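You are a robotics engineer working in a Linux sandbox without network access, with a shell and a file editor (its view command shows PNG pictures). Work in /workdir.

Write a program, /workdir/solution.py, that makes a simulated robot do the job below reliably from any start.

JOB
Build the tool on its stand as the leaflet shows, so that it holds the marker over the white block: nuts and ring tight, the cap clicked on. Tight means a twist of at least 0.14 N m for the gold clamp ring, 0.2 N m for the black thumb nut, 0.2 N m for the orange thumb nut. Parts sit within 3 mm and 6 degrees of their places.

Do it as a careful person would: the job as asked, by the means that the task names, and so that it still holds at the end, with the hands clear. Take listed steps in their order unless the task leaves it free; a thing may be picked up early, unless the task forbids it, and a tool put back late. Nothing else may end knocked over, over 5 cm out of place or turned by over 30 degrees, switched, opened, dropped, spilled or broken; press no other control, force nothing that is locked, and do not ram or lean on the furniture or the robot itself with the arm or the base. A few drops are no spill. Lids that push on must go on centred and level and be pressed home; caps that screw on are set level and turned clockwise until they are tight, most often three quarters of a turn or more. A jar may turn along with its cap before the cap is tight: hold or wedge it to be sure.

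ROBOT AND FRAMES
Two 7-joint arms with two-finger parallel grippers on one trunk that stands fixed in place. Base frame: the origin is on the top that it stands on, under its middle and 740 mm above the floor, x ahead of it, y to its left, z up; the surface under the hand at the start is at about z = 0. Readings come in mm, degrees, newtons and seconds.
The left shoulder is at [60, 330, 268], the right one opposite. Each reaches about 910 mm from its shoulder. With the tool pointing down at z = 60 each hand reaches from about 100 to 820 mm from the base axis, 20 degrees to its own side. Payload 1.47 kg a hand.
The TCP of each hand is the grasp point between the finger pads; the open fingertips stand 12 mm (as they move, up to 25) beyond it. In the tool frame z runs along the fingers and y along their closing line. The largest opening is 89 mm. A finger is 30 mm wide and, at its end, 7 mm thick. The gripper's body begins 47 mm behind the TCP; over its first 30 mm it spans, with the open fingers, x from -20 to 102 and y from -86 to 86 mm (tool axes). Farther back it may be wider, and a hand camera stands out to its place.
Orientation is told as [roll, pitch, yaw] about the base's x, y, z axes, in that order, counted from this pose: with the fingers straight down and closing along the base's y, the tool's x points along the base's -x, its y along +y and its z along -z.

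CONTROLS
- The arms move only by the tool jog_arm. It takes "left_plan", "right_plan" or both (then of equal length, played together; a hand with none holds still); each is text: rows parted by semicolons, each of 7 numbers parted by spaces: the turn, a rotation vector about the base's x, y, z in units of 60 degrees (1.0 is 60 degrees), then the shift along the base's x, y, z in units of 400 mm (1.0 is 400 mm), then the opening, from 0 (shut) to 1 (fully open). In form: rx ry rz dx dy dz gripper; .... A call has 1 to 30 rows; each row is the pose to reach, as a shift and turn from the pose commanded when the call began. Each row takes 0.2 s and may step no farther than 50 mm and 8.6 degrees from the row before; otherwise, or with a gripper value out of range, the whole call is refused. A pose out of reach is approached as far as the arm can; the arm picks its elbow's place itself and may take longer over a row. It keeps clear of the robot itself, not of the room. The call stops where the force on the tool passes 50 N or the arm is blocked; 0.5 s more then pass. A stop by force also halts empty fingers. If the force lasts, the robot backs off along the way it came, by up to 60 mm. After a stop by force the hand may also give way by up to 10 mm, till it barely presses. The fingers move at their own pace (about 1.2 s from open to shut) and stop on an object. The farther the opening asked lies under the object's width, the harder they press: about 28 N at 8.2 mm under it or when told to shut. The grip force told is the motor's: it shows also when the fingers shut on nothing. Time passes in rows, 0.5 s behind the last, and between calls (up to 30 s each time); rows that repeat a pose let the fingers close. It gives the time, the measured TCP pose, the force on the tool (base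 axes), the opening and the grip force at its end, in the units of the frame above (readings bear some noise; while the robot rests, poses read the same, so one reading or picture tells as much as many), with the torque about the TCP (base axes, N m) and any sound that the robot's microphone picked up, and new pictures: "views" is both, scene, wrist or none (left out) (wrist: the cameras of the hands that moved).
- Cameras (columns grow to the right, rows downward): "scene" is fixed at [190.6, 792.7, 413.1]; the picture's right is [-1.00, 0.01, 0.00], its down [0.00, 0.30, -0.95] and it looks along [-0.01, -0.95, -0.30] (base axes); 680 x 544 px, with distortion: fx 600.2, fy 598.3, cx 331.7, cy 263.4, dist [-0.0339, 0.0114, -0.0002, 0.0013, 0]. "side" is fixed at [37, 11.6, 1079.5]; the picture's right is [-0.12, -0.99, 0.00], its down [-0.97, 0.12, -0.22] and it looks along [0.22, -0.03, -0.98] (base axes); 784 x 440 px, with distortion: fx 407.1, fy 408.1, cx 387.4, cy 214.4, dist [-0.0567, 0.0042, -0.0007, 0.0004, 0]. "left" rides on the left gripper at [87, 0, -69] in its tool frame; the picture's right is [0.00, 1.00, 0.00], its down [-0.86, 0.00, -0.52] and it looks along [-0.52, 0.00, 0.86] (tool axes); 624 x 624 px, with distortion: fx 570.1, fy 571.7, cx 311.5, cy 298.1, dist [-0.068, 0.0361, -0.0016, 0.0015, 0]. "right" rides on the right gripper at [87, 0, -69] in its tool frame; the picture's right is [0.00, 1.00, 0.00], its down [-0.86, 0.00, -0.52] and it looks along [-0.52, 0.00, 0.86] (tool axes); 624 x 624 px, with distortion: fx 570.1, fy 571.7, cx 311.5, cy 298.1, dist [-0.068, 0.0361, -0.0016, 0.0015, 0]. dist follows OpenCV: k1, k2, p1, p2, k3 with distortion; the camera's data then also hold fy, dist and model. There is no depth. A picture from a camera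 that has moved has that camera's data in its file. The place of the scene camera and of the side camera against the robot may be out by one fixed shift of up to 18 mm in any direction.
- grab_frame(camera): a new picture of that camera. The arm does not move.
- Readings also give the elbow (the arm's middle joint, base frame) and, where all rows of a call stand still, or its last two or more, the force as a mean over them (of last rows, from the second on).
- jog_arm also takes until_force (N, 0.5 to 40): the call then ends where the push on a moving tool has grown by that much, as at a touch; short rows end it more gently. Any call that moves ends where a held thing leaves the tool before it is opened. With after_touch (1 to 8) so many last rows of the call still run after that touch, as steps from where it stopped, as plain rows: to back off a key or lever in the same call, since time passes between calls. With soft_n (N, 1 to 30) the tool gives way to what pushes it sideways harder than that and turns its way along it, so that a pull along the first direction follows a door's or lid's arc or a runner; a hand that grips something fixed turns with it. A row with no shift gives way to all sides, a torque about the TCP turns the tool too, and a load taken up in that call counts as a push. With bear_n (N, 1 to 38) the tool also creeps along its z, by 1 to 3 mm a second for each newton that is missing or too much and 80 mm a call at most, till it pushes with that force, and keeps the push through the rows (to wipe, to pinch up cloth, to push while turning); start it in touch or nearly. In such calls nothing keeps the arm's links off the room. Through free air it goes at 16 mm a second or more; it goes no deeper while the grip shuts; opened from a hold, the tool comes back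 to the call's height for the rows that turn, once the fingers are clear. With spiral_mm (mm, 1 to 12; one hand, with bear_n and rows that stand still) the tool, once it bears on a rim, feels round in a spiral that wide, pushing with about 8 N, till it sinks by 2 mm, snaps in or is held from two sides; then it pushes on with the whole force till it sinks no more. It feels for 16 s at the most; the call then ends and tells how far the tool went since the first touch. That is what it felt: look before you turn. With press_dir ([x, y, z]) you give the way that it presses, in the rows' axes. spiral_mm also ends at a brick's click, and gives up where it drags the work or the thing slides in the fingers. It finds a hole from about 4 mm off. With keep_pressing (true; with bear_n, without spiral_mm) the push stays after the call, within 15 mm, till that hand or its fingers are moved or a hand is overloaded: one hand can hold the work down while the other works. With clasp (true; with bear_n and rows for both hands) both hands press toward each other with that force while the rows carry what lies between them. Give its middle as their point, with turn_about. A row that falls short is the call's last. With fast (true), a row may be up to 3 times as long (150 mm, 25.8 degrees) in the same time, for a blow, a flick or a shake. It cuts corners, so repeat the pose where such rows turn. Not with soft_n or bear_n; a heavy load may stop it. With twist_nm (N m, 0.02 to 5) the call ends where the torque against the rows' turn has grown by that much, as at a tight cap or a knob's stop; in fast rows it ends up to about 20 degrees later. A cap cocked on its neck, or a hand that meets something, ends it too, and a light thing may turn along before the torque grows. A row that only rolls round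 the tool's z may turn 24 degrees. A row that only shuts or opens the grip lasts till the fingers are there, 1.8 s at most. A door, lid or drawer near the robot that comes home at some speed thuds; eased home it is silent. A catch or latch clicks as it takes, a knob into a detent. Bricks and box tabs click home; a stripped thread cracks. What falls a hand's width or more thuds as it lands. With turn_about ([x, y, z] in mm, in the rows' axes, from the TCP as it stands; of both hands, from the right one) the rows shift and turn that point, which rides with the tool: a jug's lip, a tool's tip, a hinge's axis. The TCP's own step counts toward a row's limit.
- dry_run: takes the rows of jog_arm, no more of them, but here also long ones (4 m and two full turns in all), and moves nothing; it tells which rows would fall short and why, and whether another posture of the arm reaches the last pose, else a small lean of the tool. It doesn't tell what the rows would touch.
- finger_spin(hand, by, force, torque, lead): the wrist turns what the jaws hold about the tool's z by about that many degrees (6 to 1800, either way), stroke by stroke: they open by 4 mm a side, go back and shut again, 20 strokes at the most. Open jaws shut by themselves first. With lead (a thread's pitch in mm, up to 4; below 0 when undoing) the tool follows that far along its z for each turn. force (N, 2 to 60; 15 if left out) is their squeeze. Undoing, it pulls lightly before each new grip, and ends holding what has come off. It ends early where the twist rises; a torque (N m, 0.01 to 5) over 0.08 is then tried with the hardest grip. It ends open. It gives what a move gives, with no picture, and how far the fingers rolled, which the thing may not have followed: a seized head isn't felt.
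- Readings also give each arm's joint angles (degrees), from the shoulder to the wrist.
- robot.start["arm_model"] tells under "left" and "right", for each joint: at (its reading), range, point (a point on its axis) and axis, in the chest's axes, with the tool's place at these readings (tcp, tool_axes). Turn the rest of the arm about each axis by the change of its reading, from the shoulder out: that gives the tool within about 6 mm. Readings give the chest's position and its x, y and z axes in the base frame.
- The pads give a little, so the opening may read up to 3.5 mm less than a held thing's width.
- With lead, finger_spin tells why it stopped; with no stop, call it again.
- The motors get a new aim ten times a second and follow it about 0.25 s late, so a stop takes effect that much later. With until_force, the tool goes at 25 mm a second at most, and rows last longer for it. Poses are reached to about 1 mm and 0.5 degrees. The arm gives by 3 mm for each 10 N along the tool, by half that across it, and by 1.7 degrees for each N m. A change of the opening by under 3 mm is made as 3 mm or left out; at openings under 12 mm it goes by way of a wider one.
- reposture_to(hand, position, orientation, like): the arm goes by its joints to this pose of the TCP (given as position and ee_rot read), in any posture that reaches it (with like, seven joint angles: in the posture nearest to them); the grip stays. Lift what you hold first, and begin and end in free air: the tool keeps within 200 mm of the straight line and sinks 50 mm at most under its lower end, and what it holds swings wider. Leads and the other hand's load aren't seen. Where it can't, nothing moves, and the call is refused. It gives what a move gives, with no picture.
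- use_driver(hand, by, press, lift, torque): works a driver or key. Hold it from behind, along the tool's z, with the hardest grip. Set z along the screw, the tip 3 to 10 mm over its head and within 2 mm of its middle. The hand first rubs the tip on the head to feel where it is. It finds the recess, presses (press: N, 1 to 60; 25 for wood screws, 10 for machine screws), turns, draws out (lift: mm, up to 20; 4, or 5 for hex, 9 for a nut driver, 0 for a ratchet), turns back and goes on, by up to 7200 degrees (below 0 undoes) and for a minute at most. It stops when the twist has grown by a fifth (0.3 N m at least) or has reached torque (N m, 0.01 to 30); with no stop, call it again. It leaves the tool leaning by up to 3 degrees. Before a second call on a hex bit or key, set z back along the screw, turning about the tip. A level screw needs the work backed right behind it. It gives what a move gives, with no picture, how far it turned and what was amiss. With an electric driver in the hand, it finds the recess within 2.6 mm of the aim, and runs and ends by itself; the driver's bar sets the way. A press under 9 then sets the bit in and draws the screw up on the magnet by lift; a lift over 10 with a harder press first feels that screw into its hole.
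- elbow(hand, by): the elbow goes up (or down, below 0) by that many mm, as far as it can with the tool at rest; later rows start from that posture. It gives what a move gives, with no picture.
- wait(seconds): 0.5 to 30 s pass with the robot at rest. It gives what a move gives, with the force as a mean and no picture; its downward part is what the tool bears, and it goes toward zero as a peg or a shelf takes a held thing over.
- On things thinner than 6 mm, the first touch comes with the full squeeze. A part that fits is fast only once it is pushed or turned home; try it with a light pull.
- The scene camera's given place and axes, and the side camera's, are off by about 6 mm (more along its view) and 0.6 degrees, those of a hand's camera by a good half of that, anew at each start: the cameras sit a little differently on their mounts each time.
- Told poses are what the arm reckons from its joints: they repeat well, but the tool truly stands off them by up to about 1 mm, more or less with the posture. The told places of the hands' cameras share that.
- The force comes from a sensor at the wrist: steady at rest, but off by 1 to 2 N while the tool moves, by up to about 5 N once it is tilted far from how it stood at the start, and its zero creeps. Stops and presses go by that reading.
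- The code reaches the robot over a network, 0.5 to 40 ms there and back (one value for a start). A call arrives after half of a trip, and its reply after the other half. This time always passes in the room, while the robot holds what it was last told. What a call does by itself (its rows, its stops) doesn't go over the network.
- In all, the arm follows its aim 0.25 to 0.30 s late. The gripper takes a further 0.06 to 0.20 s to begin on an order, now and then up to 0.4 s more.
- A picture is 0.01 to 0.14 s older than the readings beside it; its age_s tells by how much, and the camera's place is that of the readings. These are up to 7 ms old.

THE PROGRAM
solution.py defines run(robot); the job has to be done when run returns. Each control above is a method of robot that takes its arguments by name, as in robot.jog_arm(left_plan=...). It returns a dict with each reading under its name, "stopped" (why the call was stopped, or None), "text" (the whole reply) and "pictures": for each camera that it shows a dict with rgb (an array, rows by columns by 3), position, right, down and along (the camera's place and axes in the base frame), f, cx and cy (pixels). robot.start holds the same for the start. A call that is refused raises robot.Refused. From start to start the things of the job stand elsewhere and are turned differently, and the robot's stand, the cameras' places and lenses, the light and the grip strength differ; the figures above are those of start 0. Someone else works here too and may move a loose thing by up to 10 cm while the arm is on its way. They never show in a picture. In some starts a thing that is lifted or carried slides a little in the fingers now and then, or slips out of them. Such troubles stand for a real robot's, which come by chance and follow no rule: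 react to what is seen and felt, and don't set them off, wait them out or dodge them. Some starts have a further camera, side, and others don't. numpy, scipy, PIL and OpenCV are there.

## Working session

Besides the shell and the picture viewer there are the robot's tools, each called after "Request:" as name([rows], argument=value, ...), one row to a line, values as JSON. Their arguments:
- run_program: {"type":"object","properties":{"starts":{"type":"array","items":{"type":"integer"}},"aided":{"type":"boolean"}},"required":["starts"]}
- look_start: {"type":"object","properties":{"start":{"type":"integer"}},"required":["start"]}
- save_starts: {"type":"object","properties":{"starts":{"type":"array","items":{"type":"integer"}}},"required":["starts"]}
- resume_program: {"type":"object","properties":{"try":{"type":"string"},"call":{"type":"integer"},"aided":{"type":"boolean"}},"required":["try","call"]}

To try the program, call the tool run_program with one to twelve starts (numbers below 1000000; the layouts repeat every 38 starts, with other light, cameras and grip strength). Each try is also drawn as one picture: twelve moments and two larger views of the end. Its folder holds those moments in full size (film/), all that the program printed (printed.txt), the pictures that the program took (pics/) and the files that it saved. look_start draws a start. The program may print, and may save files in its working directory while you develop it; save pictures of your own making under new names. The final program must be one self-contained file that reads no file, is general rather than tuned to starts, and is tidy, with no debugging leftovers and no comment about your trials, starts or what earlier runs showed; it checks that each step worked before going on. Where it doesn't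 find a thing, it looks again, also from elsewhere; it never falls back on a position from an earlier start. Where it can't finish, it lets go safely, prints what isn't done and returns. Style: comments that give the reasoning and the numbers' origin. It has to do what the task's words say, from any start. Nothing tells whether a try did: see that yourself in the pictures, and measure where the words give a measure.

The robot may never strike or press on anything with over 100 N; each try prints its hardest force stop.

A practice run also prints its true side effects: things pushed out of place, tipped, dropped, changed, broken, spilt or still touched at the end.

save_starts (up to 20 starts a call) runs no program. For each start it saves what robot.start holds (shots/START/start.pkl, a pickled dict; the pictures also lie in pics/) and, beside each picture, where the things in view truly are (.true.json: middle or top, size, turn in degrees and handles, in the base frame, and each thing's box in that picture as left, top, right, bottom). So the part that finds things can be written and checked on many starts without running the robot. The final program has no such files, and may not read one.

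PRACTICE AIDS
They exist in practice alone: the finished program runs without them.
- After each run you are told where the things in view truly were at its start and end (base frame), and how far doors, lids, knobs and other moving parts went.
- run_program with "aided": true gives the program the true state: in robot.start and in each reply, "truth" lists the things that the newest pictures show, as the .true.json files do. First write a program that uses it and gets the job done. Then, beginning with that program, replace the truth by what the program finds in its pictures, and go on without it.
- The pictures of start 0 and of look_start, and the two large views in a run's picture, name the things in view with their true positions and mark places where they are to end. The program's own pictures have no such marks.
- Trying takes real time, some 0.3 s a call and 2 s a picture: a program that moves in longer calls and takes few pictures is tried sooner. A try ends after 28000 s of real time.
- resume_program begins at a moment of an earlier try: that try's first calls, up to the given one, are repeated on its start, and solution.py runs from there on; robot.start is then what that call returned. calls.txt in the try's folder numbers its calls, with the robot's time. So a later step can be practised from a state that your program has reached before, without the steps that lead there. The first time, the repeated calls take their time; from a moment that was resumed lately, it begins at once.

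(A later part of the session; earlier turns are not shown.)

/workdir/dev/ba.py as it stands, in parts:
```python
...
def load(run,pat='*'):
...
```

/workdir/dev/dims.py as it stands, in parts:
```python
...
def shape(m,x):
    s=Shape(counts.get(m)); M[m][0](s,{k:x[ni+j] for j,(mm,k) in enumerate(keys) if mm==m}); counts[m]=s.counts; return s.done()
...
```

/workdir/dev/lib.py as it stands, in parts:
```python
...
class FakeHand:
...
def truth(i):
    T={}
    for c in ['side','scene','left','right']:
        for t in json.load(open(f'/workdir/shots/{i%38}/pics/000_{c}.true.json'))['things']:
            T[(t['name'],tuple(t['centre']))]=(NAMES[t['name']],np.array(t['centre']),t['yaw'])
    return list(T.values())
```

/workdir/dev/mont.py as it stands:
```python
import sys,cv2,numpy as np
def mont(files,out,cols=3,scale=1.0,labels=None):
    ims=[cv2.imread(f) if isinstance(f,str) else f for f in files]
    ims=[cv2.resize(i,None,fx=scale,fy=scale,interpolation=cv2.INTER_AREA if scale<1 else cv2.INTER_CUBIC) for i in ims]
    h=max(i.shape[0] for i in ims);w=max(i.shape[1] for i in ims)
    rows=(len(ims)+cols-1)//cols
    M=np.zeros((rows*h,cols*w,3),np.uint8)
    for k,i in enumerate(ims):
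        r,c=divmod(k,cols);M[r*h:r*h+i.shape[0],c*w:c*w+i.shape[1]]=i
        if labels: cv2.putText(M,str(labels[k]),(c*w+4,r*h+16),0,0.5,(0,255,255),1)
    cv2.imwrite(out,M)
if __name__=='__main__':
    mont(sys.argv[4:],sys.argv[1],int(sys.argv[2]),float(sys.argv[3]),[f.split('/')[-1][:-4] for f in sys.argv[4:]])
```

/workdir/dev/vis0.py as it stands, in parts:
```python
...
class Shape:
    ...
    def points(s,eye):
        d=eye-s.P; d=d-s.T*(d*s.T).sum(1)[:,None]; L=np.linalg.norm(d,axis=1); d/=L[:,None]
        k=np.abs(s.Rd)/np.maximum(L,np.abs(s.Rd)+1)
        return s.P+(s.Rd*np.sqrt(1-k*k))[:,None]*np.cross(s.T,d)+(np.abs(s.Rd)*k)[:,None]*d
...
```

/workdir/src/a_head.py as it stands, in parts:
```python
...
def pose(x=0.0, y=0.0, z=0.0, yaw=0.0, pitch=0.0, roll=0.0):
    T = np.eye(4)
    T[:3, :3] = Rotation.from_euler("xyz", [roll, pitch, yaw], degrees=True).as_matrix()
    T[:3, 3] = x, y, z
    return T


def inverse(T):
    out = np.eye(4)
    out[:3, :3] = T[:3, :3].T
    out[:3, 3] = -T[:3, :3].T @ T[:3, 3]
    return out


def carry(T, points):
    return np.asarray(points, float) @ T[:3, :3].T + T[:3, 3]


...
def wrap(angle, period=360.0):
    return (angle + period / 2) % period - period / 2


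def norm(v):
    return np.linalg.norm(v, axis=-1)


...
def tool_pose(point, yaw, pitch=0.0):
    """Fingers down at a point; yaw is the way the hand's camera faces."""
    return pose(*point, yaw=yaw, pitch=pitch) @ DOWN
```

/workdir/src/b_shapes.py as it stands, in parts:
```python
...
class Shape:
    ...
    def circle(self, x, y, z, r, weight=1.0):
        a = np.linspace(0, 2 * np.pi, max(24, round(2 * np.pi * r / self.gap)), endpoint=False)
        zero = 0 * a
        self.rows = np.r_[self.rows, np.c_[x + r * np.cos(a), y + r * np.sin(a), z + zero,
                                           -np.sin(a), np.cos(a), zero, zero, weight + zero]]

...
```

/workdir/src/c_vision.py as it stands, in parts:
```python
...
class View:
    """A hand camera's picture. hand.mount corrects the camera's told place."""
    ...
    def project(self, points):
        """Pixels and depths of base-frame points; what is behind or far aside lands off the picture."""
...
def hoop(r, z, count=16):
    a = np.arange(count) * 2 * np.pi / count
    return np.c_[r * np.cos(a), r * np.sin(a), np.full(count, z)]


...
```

View /workdir/start0/pics/000_scene.png

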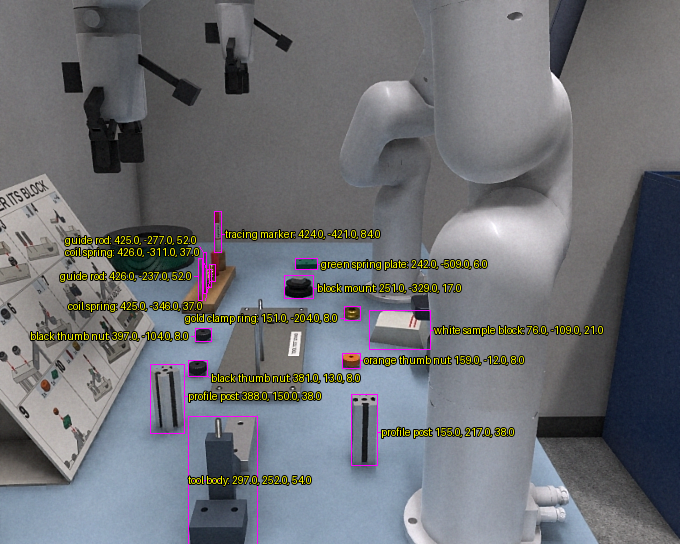

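View /workdir/start0/pics/000_side.png

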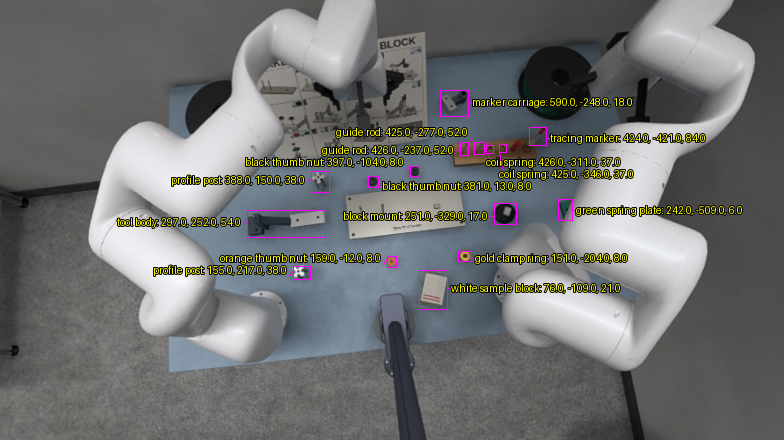

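```bash
cd /workdir; ls view runs/004_start0 | head -120; cat runs/005_start0/printed.txt | head -80; python -c "
import pickle,pprint
s=pickle.load(open('shots/0/start.pkl','rb'))
pprint.pprint(s['arm_model'],width=200); print(s['text'])
"
```

```text
runs/004_start0:
ba.npz
block0.pkl
block1.pkl
body2.pkl
body3.pkl
body4.pkl
body5.pkl
calls.txt
carr0.pkl
carr1.pkl
carr2.pkl
film
film.png
green0.pkl
green1.pkl
green2.pkl
mark0.pkl
mark1.pkl
mount1.pkl
mount2.pkl
nut0.pkl
nut1.pkl
nut2.pkl
onut1.pkl
peg0.pkl
peg1.pkl
pics
plate0.pkl
plate1.pkl
plate2.pkl
plate3.pkl
plate5.pkl
post0.pkl
post1.pkl
post2.pkl
printed.txt
rack1.pkl
rack2.pkl
ring0.pkl
ring1.pkl
rods0.pkl
rods1.pkl
rplate2.pkl
rplate3.pkl
rplate4.pkl
solution.py
stud0.pkl
stud1.pkl

view:
a.png
b.png
c.png
[350.          93.74792109 382.256716  ]
3.3480823040008545 time_s: 9.6
left_position: [353.4, 106.3, 382.6]
left_ee_rot: [-4.4, -52.1, -81.0]
left_force: [0.5, -0.2, -0.5]
left_torque: [-0.03, 0.05, -0.06]
left_grip_width: 88.8
left_gripper_force: 0.0
left_joint angles: [130.6, -115.6, -36.8, 138.5, -66.6, 91.2, -175.2]
left_elbow: [268.0, 524.1, 179.0]
left hand out of reach, approached as far as the arm can: row 13 (row 13: joint 2, 7 at its end (1 is at the shoulder); short by 13.0 mm and 7.0 degrees)
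right_position: [349.9, -129.7, 290.0]
right_ee_rot: [0.1, -0.1, 90.0]
right_force: [0.0, 0.3, 0.3]
right_torque: [-0.03, 0.0, 0.0]
right_grip_width: 88.8
right_gripper_force: 0.0
right_joint angles: [-23.3, -37.6, 44.3, 129.1, 25.7, 80.8, 100.1]
right_elbow: [-63.0, -237.1, 523.1]
left joints allow a turn about the tool's z of: [0.0, -360.0]
chest position: [-0.1, -0.2, 268.0]
chest axes: [[1.0, 0.0, 0.0], [0.0, 1.0, 0.0], [0.0, 0.0, 1.0]]
90 1 88.8 [350.0, -129.8, 290.0] [0.1, -0.1, 90.0]
90 0.62 54.9 [350.0, -129.8, 290.0] [0.1, -0.1, 90.0]
90 0.3 26.9 [350.0, -129.8, 289.9] [0.1, -0.1, 90.0]
90 0.07 5.9 [350.0, -129.8, 289.9] [0.1, -0.1, 90.0]
180 1 88.8 [350.0, -130.2, 290.0] [0.1, 0.0, -179.9]
180 0.62 54.9 [350.0, -130.2, 289.9] [0.1, 0.0, -179.9]
180 0.3 26.9 [350.0, -130.2, 289.9] [0.1, 0.0, -179.9]
180 0.07 5.9 [350.0, -130.2, 289.9] [0.1, 0.0, -179.9]
135 1 88.8 [350.2, -129.7, 290.1] [0.1, 0.0, 135.0]
135 0.62 54.9 [350.2, -129.7, 290.1] [0.1, 0.0, 135.0]
135 0.3 26.9 [350.2, -129.7, 290.0] [0.1, 0.0, 135.0]
135 0.07 5.9 [350.2, -129.7, 290.0] [0.1, 0.0, 135.0]
{'stopped': None, 'text': 'right hand would fall short: row 2, 3 (row 2: joint 4, 7 at its end (1 is at the shoulder); short by 108.0 mm and 0.0 degrees; another posture of the arm reaches the last pose)', 'right hand would fall short': 'row 2, 3 (row 2: joint 4, 7 at its end (1 is at the shoulder); short by 108.0 mm and 0.0 degrees; another posture of the arm reaches the last pose)', 'pictures': {}}
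1.7101860046386719 time_s: 35.6
left_position: [400.0, 350.9, 350.0]
left_ee_rot: [0.0, 0.0, 90.1]
left_force: [0.6, 0.2, 0.3]
left_torque: [-0.02, 0.07, 0.01]
left_grip_width: 88.8
left_gripper_force: 0.0
left_joint angles: [31.8, -30.4, -26.0, 121.8, -12.8, 86.2, -80.0]
left_elbow: [-19.0, 406.1, 544.9]
right_position: [350.1, -130.1, 290.1]
right_ee_rot: [0.0, 0.0, 90.1]
right_force: [0.1, 0.5, 0.3]
right_torque: [-0.07, 0.01, 0.0]
right_grip_width: 88.8
right_gripper_force: 0.0
right_joint angles: [-23.1, -37.6, 44.2, 129.2, 25.5, 80.7, 100.0]
right_elbow: [-63.0, -237.9, 522.9]
chest position: [-0.1, -0.2, 268.0]
chest axes: [[1.0, -0.0001, 0.0], [0.0001, 1.0, 0.0], [0.0, 0.0, 1.0]]
2.2150843143463135 time_s: 39.4
left_position: [399.7, 350.5, 349.7]
left_ee_rot: [0.2, 0.1, -90.0]
left_force: [0.0, 0.1, 0.0]
left_torque: [-0.01, 0.0, 0.0]
left_grip_width: 88.8
left_gripper_force: 0.0
left_joint angles: [-29.6, -28.8, 19.6, 122.2, 9.3, 85.0, 76.9]
left_elbow: [-16.0, 266.0, 549.0]
right_position: [350.0, -130.1, 290.0]
right_ee_rot: [0.0, 0.0, 90.1]
right_force: [0.1, 0.3, 0.1]
right_torque: [-0.03, 0.02, -0.01]
right_grip_width: 88.8
right_gripper_force: 0.0
right_joint angles: [-23.1, -37.6, 44.2, 129.2, 25.5, 80.7, 100.0]
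right_elbow: [-63.0, -237.9, 522.9]
chest position: [-0.1, -0.2, 268.0]
chest axes: [[1.0, 0.0, 0.0], [0.0, 1.0, 0.0], [0.0, 0.0, 1.0]]
0.7046420574188232 time_s: 40.6
left_position: [399.7, 350.4, 349.8]
left_ee_rot: [0.2, 0.1, -90.1]
left_force: [0.0, 0.2, 0.1]
left_torque: [-0.03, -0.01, 0.0]
left_grip_width: 88.8
left_gripper_force: 0.0
{'left': {'at': [27.84, 6.11, 10.69, 96.33, -1.19, 77.68, -141.24],
          'axis': [[0.0, 0.0, -1.0], [0.4669, 0.8843, 0.0], [-0.0941, 0.0497, -0.9943], [0.6219, 0.7828, -0.0197], [-0.7623, 0.611, 0.2137], [0.6255, 0.7802, 0.0006], [-0.0001, -0.0007, 1.0]],
          'point': [[60.0, 330.0, 0.0], [60.0, 330.0, 0.0], [87.6, 315.4, 291.4], [128.4, 282.9, 285.9], [403.4, 64.5, 288.4], [403.4, 64.5, 288.4], [462.7, 17.0, 191.4]],
          'range': [[-175.0, 175.0], [-116.0, 118.0], [-175.0, 175.0], [-3.0, 181.0], [-175.0, 175.0], [-95.0, 178.0], [-175.0, 175.0]],
          'slides': [False, False, False, False, False, False, False],
          'tcp': [462.7, 17.1, 41.6],
          'tool_axes': [[-1.0, -0.0006, -0.0001], [-0.0006, 1.0, 0.0007], [0.0001, 0.0007, -1.0]]},
 'right': {'at': [-59.15, -33.85, 28.19, 115.76, 15.31, 94.66, 146.13],
           'axis': [[0.0, 0.0, 1.0], [0.8585, 0.5128, 0.0], [-0.2857, 0.4782, 0.8305], [0.5555, 0.7888, -0.2631], [0.8275, -0.5556, 0.0813], [0.5574, 0.8302, 0.0], [0.0, -0.0001, -1.0]],
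           'point': [[60.0, -330.0, 0.0], [60.0, -330.0, 0.0], [-23.7, -189.9, 243.4], [17.3, -210.1, 269.1], [307.1, -380.1, 371.5], [307.1, -380.1, 371.5], [370.2, -422.4, 274.5]],
           'range': [[-175.0, 175.0], [-116.0, 118.0], [-175.0, 175.0], [-3.0, 181.0], [-175.0, 175.0], [-95.0, 178.0], [-175.0, 175.0]],
           'slides': [False, False, False, False, False, False, False],
           'tcp': [370.2, -422.4, 124.7],
           'tool_axes': [[-1.0, 0.0001, 0.0], [0.0001, 1.0, -0.0001], [0.0, -0.0001, -1.0]]}}
time_s: 0.0
left_position: [462.7, 17.1, 309.6]
left_ee_rot: [0.0, 0.0, 0.0]
left_force: [0.0, 0.0, 0.0]
left_torque: [0.0, 0.0, 0.0]
left_grip_width: 88.8
left_gripper_force: 0.1
left_joint angles: [27.8, 6.1, 10.7, 96.3, -1.2, 77.7, -141.2]
left_elbow: [128.0, 282.9, 554.0]
right_position: [370.1, -422.4, 392.6]
right_ee_rot: [0.0, 0.0, 0.0]
right_force: [0.0, 0.0, 0.0]
right_torque: [0.0, 0.0, 0.0]
right_grip_width: 88.8
right_gripper_force: 0.2
right_joint angles: [-59.1, -33.9, 28.2, 115.8, 15.3, 94.7, 146.1]
right_elbow: [17.0, -210.0, 537.0]
chest position: [-0.1, -0.2, 268.0]
chest axes: [[1.0, 0.0, 0.0], [0.0, 1.0, 0.0], [0.0, 0.0, 1.0]]
```

```bash
cd /workdir; cat > src/d_arm.py <<'EOF'

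# ---------------------------------------------------------------- arm kinematics

def turning(axis, angles):
    """Rotation matrices about one axis, for an array of angles in radians."""
    K = np.cross(np.eye(3), axis)
    angles = np.asarray(angles)[..., None, None]
    return np.eye(3) + np.sin(angles) * K + (1 - np.cos(angles)) * (K @ K)


def apply(matrices, vectors):
    return (matrices @ vectors[..., None])[..., 0]


def turn_onto(axis, p, q):
    """The angle about the axis that turns p toward q."""
    return np.arctan2((np.cross(axis, p) * q).sum(-1), (p * q).sum(-1) - (p @ axis) * (q @ axis))


def turns_giving(axis, p, q, product):
    """The two angles about the axis at which p, once turned, has this dot product with q (nan if none)."""
    size = norm(np.cross(axis, p)) * norm(np.cross(axis, q))
    cosine = (product - (p @ axis) * (q @ axis)) / np.maximum(size, 1e-9)
    spread = np.arccos(np.where(np.abs(cosine) <= 1.001, np.clip(cosine, -1, 1), np.nan))
    return turn_onto(axis, p, q) + np.multiply.outer((-1, 1), spread)


class Arm:
    """One arm's joints, as robot.start["arm_model"] tells them."""

    def __init__(self, model, chest):
        self.at, self.limits = np.array(model["at"]), np.array(model["range"])
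        self.axes = np.array(model["axis"]) @ chest[:3, :3].T
        self.axes /= norm(self.axes)[:, None]
        self.points = carry(chest, model["point"])
        home = np.eye(4)
        home[:3, :3] = Rotation.from_matrix(np.transpose(model["tool_axes"])).as_matrix()
        home[:3, 3] = model["tcp"]
        self.home = chest @ home
        self.shoulder, upper, elbow, wrist, _, flange = self.points[1:]
        knuckle = flange - 97 * self.home[:3, 2]
        # Balls round the links: the joint that each rides behind, its middle and its radius.
        balls = ([(2, p, 62) for p in np.linspace(self.shoulder, upper, 5)[1:]] + [(3, elbow, 75)]
                 + [(3, p, r) for p, r in zip(np.linspace(elbow, wrist, 7)[1:], (85, 75, 62, 55, 55, 58))]
                 + [(5, knuckle, 52), (5, flange, 45)])
        self.ball_joint, self.ball_middle, self.ball_radius = (np.array(column) for column in zip(*balls))

    def links(self, joints):
        """How each link has moved from the model's own posture, for an array of postures."""
        angles = np.radians(joints - self.at)
        moves, total = [], np.eye(4)
        for k in range(7):
            step = np.zeros(angles.shape[:-1] + (4, 4))
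            step[..., :3, :3] = turning(self.axes[k], angles[..., k])
            step[..., :3, 3] = self.points[k] - step[..., :3, :3] @ self.points[k]
            step[..., 3, 3] = 1
            total = total @ step
            moves.append(total)
        return np.stack(moves, -3)

    def tool(self, joints):
        return self.links(joints)[..., 6, :, :] @ self.home

    def balls(self, joints):
        moves = self.links(joints)[..., self.ball_joint, :, :]
        return apply(moves[..., :3, :3], self.ball_middle) + moves[..., :3, 3]

    def postures(self, T):
        """All postures that reach a tool pose, 2 degrees inside the limits.

        Joint 7 is stepped through, beginning where the arm lies in one upright
        plane. For each step the others follow in closed form, as the axes of
        joints 1 to 3 meet in the shoulder and those of 5 and 6 in the wrist.
        """
        a, shoulder, elbow, wrist = self.axes, self.shoulder, self.points[3], self.points[4]
        G = T @ inverse(self.home)
        outward = G[:3, :3].T @ ((T[:3, 3] - shoulder) * (1, 1, 0))
        t7 = np.pi / 2 - turn_onto(a[6], a[5], outward) + np.radians(np.arange(0, 360, 6.0))
        back = turning(a[6], -t7)
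        R = G[:3, :3] @ back
        span = carry(G, back @ (wrist - self.points[6]) + self.points[6]) - shoulder
        forearm, upper = wrist - elbow, shoulder - elbow
        t4 = turns_giving(a[3], forearm, upper, (forearm @ forearm + upper @ upper - norm(span) ** 2) / 2)
        span4, span6 = forearm - turning(a[3], -t4) @ upper, apply(R.swapaxes(-1, -2), span)
        t6 = turns_giving(a[5], span6, a[4], span4 @ a[4])
        t5 = turn_onto(a[4], apply(turning(a[5], t6), span6), span4)
        R3 = R @ (turning(a[3], t4) @ turning(a[4], t5) @ turning(a[5], t6)).swapaxes(-1, -2)
        t2 = turns_giving(a[1], a[2], a[0], R3 @ a[2] @ a[0])
        t1 = turn_onto(a[0], turning(a[1], t2) @ a[2], R3 @ a[2])
        rest = (turning(a[0], t1) @ turning(a[1], t2)).swapaxes(-1, -2) @ R3
        t3 = turn_onto(a[2], a[3], rest @ a[3])
        joints = np.degrees(np.stack(np.broadcast_arrays(t1, t2, t3, t4, t5, t6, t7), -1)).reshape(-1, 7) + self.at
        middle = self.limits.mean(1)
        joints = wrap(joints[~np.isnan(joints).any(1)] - middle) + middle
        return joints[self.slack(joints).min(1) > 2]

    def slack(self, joints):
        return np.minimum(joints - self.limits[:, 0], self.limits[:, 1] - joints)

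    def strain(self, joints):
        """Near 0 for an easy posture: elbow up, arm in one plane, no joint near its end."""
        near_end = np.maximum(1 - self.slack(joints) / (20, 20, 20, 14, 20, 20, 25), 0) ** 2
        stretched = np.maximum(1 - (joints[..., 3] - 20) / 25, 0) ** 2     # the arm is straight at about 23 degrees
        return 4 * near_end.sum(-1) + 3 * stretched + np.abs(joints[..., [2, 4]]).sum(-1) / 60
EOF
cat > dev/t2.py <<'EOF'
import sys; sys.path.insert(0,'/workdir/dev')
from lib import *
import time
np.set_printoptions(precision=1,suppress=True,linewidth=200)
s=pickle.load(open('shots/0/start.pkl','rb'))
ch=pose(*s['chest position'])
for h in('left','right'):
    A=Arm(s['arm_model'][h],ch)
    for T in [A.home,tool_pose((300,0,50),90),tool_pose((300,0,300),-90),tool_pose((200,330*(1 if h=='left' else -1),20),90),tool_pose((750,330*(1 if h=='left' else -1),20),90),tool_pose((400,330*(1 if h=='left' else -1),20),0)]:
        t=time.time(); Q=A.postures(T); t=time.time()-t
        if not len(Q): print('none'); continue
        e=np.abs(A.tool(Q)-T)[:,:3,3].max(); c=A.strain(Q); k=c.argmin()
        print(h,len(Q),'err %.2f t %.4f'%(e,t),Q[k],round(c[k],2),A.balls(Q[k])[4])
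# radius table
import collections
for i in range(38):
    out=[]
    for k,c,y in truth(i):
        r=min(norm(c[:2]-(60,330)),norm(c[:2]-(60,-330)))
        if r<235 or r>600 or (c[0]<130 and abs(c[1])<140): out.append('%s(%d,%d r%d)'%(k,c[0],c[1],r))
    print(i,*out)
EOF
python dev/t2.py; cat dev/room.py | head -40
```

```text
left 43 err 0.07 t 0.0012 [  38.1    6.    -0.3   96.3   -0.    77.7 -142.1] 0.0 [125.3 278.8 553.9]
left 60 err 0.08 t 0.0010 [ 53.9   7.5   0.  141.8   0.   30.7 -36. ] 0.0 [113.1 256.8 551.7]
left 51 err 0.07 t 0.0010 [ 53.9 -13.8   0.  119.5   0.   74.3 144. ] 0.0 [ 48.9 345.  565.1]
left 54 err 0.08 t 0.0010 [ -75.   -14.3   59.3  168.4 -146.3  -22.5   41.9] 3.47 [ 91.5 273.5 558.6]
left 25 err 0.07 t 0.0009 [ -0.   59.4   0.   60.7   0.   59.8 -90. ] 0.0 [338.9 329.9 371.9]
left 80 err 0.07 t 0.0010 [ 82.8  18.9 -75.6 153.2  41.6  28.3 150. ] 1.95 [123.8 229.7 541. ]
right 72 err 0.10 t 0.0010 [-47.4 -31.   21.  116.1  10.7  93.2 151.4] 0.54 [  -0.1 -237.2  544.3]
right 60 err 0.09 t 0.0009 [ 53.9   7.6   0.1 141.7  -0.   30.7 144. ] 0.0 [ 113.1 -257.   551.6]
right 55 err 0.09 t 0.0009 [ 54.  -13.7  -0.  119.5   0.   74.3 -36. ] 0.0 [  49.  -345.1  565.1]
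right 54 err 0.08 t 0.0010 [ 74.8 -14.3 -59.1 168.4 146.4 -22.5 -41.9] 3.47 [  91.2 -386.5  558.6]
right 25 err 0.09 t 0.0009 [ 0.  59.4  0.  60.7 -0.  59.8 90. ] 0.0 [ 338.9 -330.1  371.8]
right 80 err 0.08 t 0.0009 [ -82.8   18.9   75.7  153.2  -41.6   28.3 -150. ] 1.95 [ 123.7 -430.4  541. ]
0 mount(251,-329 r191) block(76,-109 r221) post(155,217 r147) ring(151,-204 r155)
1 block(236,-328 r176) post(183,449 r171) plate(157,-129 r223)
2 block(156,-117 r233) body(193,468 r191) carriage(110,27 r307) plate(142,199 r154)
3 block(199,-356 r141) post(190,302 r132) post(266,385 r213) plate(193,-175 r204)
4 block(12,130 r205) black nut(110,167 r170) ring(245,-216 r217)
5 body(134,147 r197) ring(191,-489 r206)
6 body(212,468 r205) carriage(53,-117 r213)
7 mount(191,-443 r173) body(198,182 r202)
8 mount(113,-192 r147) block(235,-259 r188) body(271,341 r211) carriage(124,69 r268) black nut(142,204 r150) black nut(185,367 r130) ring(278,-382 r224)
9 mount(39,-118 r213) body(103,123 r211) plate(252,-382 r198) black nut(97,-35 r297)
10 mount(149,-474 r169) black nut(107,14 r319) orange nut(96,-120 r213)
11 block(224,-428 r191) body(201,288 r147)
12 mount(70,-169 r161) block(176,-328 r116) post(253,409 r208) body(226,278 r173) black nut(147,203 r153)
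13 carriage(117,204 r138) plate(124,-210 r136)
14 block(253,-234 r215) post(162,137 r218) carriage(160,-129 r224) orange nut(145,259 r110) ring(265,-386 r212)
15 post(188,340 r128) carriage(213,-397 r167) plate(0,-218 r127) black nut(20,206 r130) orange nut(182,162 r207)
16 mount(153,-189 r168) block(133,-529 r211) carriage(269,-300 r211) plate(178,-332 r118)
17 body(273,329 r213) plate(211,-444 r189) ring(145,-226 r134)
18 block(92,-138 r194) body(225,422 r188)
19 mount(216,-302 r158) body(115,41 r294) carriage(151,-175 r179) black nut(238,315 r178) orange nut(126,239 r112)
20 plate(64,-101 r229) orange nut(127,168 r175) ring(236,-407 r192)
21 block(226,-342 r166) carriage(162,-448 r155) black nut(292,355 r233) orange nut(113,248 r97)
22 mount(126,-94 r245) block(136,-215 r137) post(171,282 r120) body(270,376 r214)
23 block(141,-173 r176) post(175,169 r197) black nut(216,355 r157) orange nut(137,283 r90) ring(224,-315 r164)
24 post(122,67 r270) body(193,300 r136) ring(232,-336 r172)
25 mount(197,-456 r186) post(139,123 r221) post(183,253 r145) carriage(283,-270 r230) plate(282,-391 r230)
26 mount(222,-327 r162) body(204,340 r144) carriage(41,-144 r186) plate(120,-149 r190)
27 mount(181,-394 r136) block(128,-198 r148) body(133,166 r179) carriage(279,-355 r220)
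28 ring(246,-360 r188)
29 post(154,131 r220) carriage(116,25 r310) black nut(162,271 r117)
30 post(117,74 r262)
31 post(184,255 r144) plate(143,-236 r125) black nut(270,373 r214) ring(87,-65 r266)
32 post(183,289 r129) carriage(283,-276 r229) plate(147,-256 r114) black nut(211,351 r152) ring(94,45 r287)
33 block(198,-364 r142) body(141,193 r159)
34 block(199,-218 r178) body(152,502 r195) plate(128,101 r238) black nut(153,175 r180) black nut(205,229 r176)
35 body(274,324 r214) carriage(140,-218 r137) black nut(119,204 r139) orange nut(182,158 r210)
36 black nut(221,282 r168)
37 mount(110,-18 r315) post(124,236 r113) plate(182,-139 r226)
import sys; sys.path.insert(0,'/workdir/dev')
from ba import load
from vis0 import *
from mont import mont
import pickle
def vw(p): return dict(rgb=p['rgb'],p=np.array(p['position']),C=np.c_[p['right'],p['down'],p['along']],K=np.array([[p['f'],0,p['cx']],[0,p['fy'],p['cy']],[0,0,1]]),dist=p['dist'])
def ortho(v,z=0,k=2.5):
    X,Y=np.meshgrid(np.arange(900,-200,-k),np.arange(1100,-1100,-k),indexing='ij'); P=np.c_[X.ravel(),Y.ravel(),np.full(X.size,z)]
    Q=(P-v['p'])@v['C']; uv=project(v,Q); uv[(Q[:,2]<10)|(np.abs(Q[:,:2]/Q[:,2:]).max(1)>1.3)]=-10
    im=cv2.remap(v['rgb'][:,:,::-1],uv.reshape(*X.shape,2).astype(np.float32),None,cv2.INTER_LINEAR); g=im.copy()
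    for a in range(-1100,1100,100): cv2.line(g,(int((1100-a)/k),0),(int((1100-a)/k),999),(0,255,255) if a%500 else (0,0,255),1)
    for a in range(-200,900,100): cv2.line(g,(0,int((900-a)/k)),(999,int((900-a)/k)),(0,255,255) if a%500 else (0,0,255),1)
    return cv2.addWeighted(im,.7,g,.3,0)
if __name__=='__main__':
  ims=[ortho(vw(pickle.load(open(f'shots/{i}/start.pkl','rb'))['pictures']['side'])) for i in (0,2,10,13,30)]
  V=load('runs/005_start0'); ims.append(ortho(V['g90_7']))
  mont(ims,'view/a.png',2)
  v=V['g90_7']
  def ray(u,w): return v['C']@np.r_[cv2.undistortPoints(np.array([[[623.-u,623.-w]]]),v['K'],v['dist'])[0,0],1]
  d=ray((1535-1404)/.75,250/.75); print('corner',v['p']+d*(750-v['p'][0])/d[0])
```

```bash
cd /workdir; cat > dev/t3.py <<'EOF'
import sys; sys.path.insert(0,'/workdir/dev')
from lib import *
from mont import mont
ims=[]
for i,c in ((0,'scene'),(23,'scene'),(12,'scene'),(21,'scene')):
    s=pickle.load(open(f'shots/{i}/start.pkl','rb'))
    v=View(s['pictures'][c],FakeHand(),88.8)
    im=(255*(v.rgb[:,:,::-1]/255.)**.7).astype(np.uint8).copy()
    for h,y in(('left',330),('right',-330)):
        for r,z in((63,0),(63,12),(48,60),(48,110),(48,155),(48,200)):
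            for u in v.project(hoop(r,z,60)+(60,y,0))[0]: cv2.circle(im,(int(u[0]),int(u[1])),1,(0,0,255),-1)
        A=Arm(s['arm_model'][h],pose(*s['chest position']))
        B=A.balls(A.at); u,d=v.project(B)
        for p,dd,r in zip(u,d,A.ball_radius): cv2.circle(im,(int(p[0]),int(p[1])),int(r*600/dd),(0,255,0),1)
        for k in(-100,-50,0,50,100):
            p,dd=v.project(A.shoulder+A.axes[1]*k); cv2.circle(im,(int(p[0]),int(p[1])),3,(255,0,0),-1)
    print(i,v.eye,s['left_joint angles'],s['right_joint angles'])
    ims.append(im)
mont(ims,'view/a.png',2)
EOF
python dev/t3.py
```

```text
0 [190.6 792.7 413.1] [27.8, 6.1, 10.7, 96.3, -1.2, 77.7, -141.2] [-59.1, -33.9, 28.2, 115.8, 15.3, 94.7, 146.1]
23 [ 95.  900.  358.7] [59.6, -22.4, -20.7, 111.3, -7.7, 89.9, -139.7] [61.1, -33.9, -24.4, 126.6, -13.4, 84.9, -138.3]
12 [101.3 851.  571.4] [80.6, -24.6, -48.7, 121.7, -18.7, 75.8, -140.5] [78.0, -35.2, -44.5, 120.7, -23.9, 86.3, -139.1]
21 [571.3 765.3 554.3] [17.7, 13.6, 20.7, 86.3, -4.9, 80.8, -141.1] [67.1, -54.6, -33.8, 123.7, -27.8, 104.0, -141.4]
```

View /workdir/view/a.png

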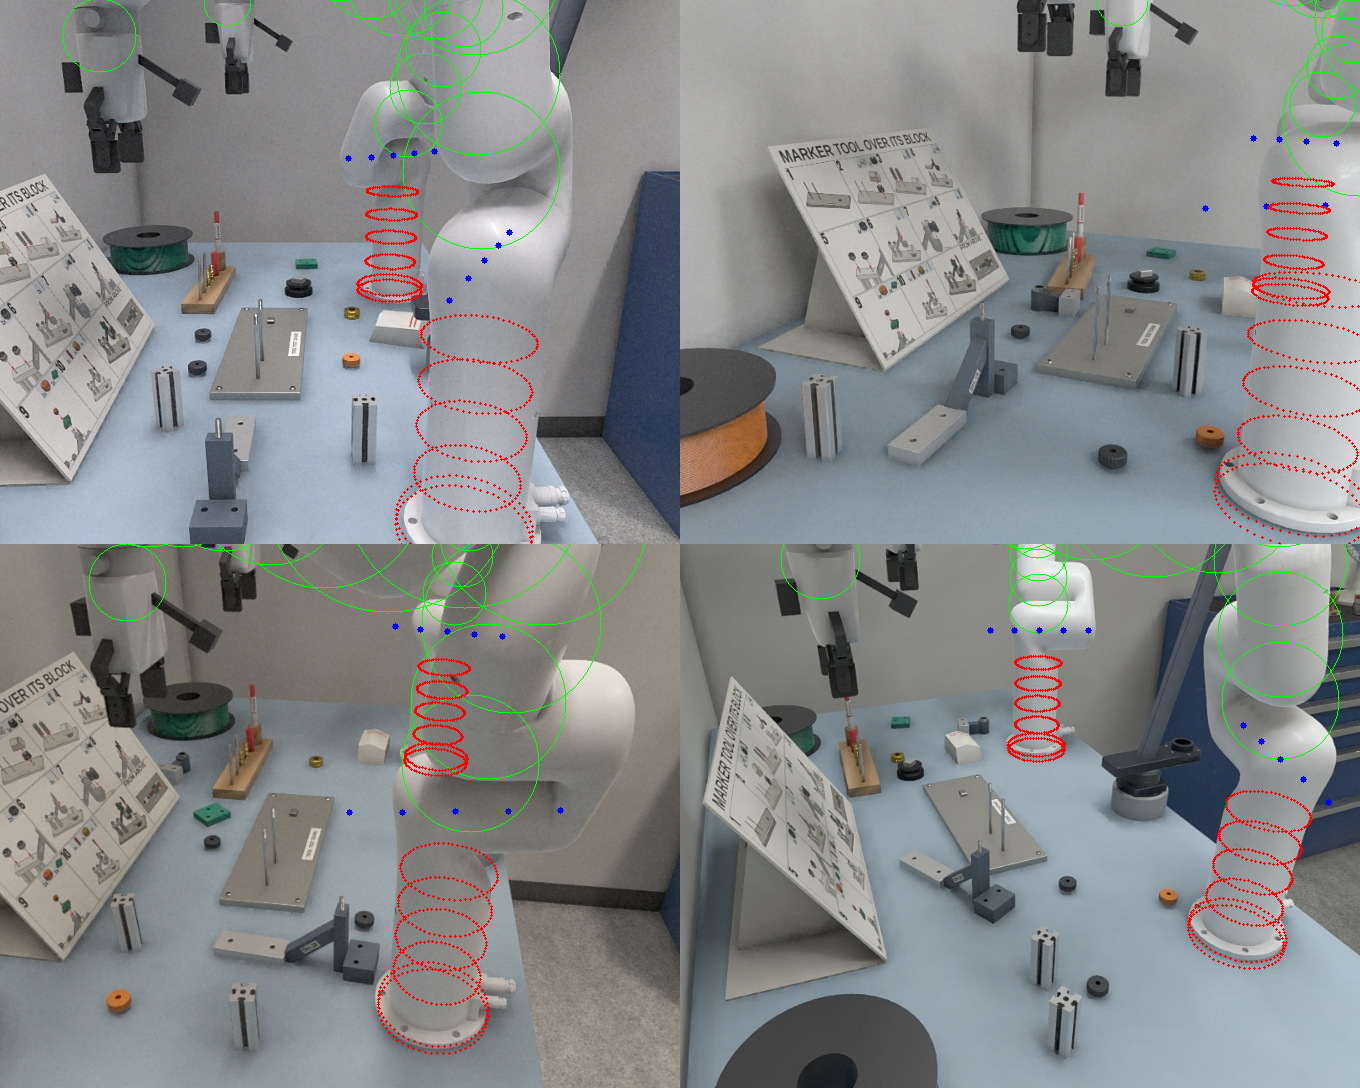

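```bash
cd /workdir; cat > dev/t3.py <<'EOF'
import sys; sys.path.insert(0,'/workdir/dev')
from lib import *
from mont import mont
ims=[];L=[]
for i in range(38):
    s=pickle.load(open(f'shots/{i}/start.pkl','rb'))
    v=View(s['pictures']['scene'],FakeHand(),88.8); L.append((abs(v.eye[0]-60),i,v.eye.round(),v.project(np.array([0,0,100.]))[0].round()))
for l in sorted(L,key=lambda l:-l[0])[:14]: print(l)
for _,i,_,_ in sorted(L,key=lambda l:-l[0])[:6]:
    s=pickle.load(open(f'shots/{i}/start.pkl','rb'))
    v=View(s['pictures']['scene'],FakeHand(),88.8)
    im=(255*(v.rgb[:,:,::-1]/255.)**.6).astype(np.uint8).copy()
    for x in range(-150,101,50):
        for z in range(0,601,50):
            u=v.project(np.array([x,0.,z]))[0]; cv2.circle(im,(int(u[0]),int(u[1])),2 if x==0 else 1,(0,0,255) if z%100==0 else (0,255,255),-1)
    c=v.project(np.array([0,0.,220]))[0].astype(int)
    im=cv2.warpAffine(im,np.array([[1.6,0,220-1.6*c[0]],[0,1.6,330-1.6*c[1]]]),(440,620))
    ims.append(im)
mont(ims,'view/a.png',3)
EOF
python dev/t3.py
```

```text
(np.float64(534.0), 10, array([594., 512., 385.]), array([523., 310.]))
(np.float64(531.5), 19, array([592., 682., 520.]), array([491., 242.]))
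(np.float64(511.29999999999995), 21, array([571., 765., 554.]), array([466., 221.]))
(np.float64(498.4), 35, array([558., 794., 531.]), array([482., 247.]))
(np.float64(439.9), 9, array([500., 971., 576.]), array([500., 295.]))
(np.float64(357.1), 8, array([ 417., 1220.,  490.]), array([426., 271.]))
(np.float64(357.1), 25, array([ 417., 1544.,  547.]), array([417., 292.]))
(np.float64(338.2), 37, array([ 398., 1160.,  688.]), array([440., 236.]))
(np.float64(311.3), 31, array([ 371., 1349.,  422.]), array([466., 263.]))
(np.float64(306.0), 26, array([ 366., 1299.,  482.]), array([422., 273.]))
(np.float64(290.3), 16, array([ 350., 1102.,  549.]), array([516., 281.]))
(np.float64(276.3), 30, array([336., 927., 580.]), array([442., 331.]))
(np.float64(248.5), 2, array([ 308., 1118.,  390.]), array([484., 230.]))
(np.float64(243.60000000000002), 17, array([ 304., 1230.,  696.]), array([490., 230.]))
```

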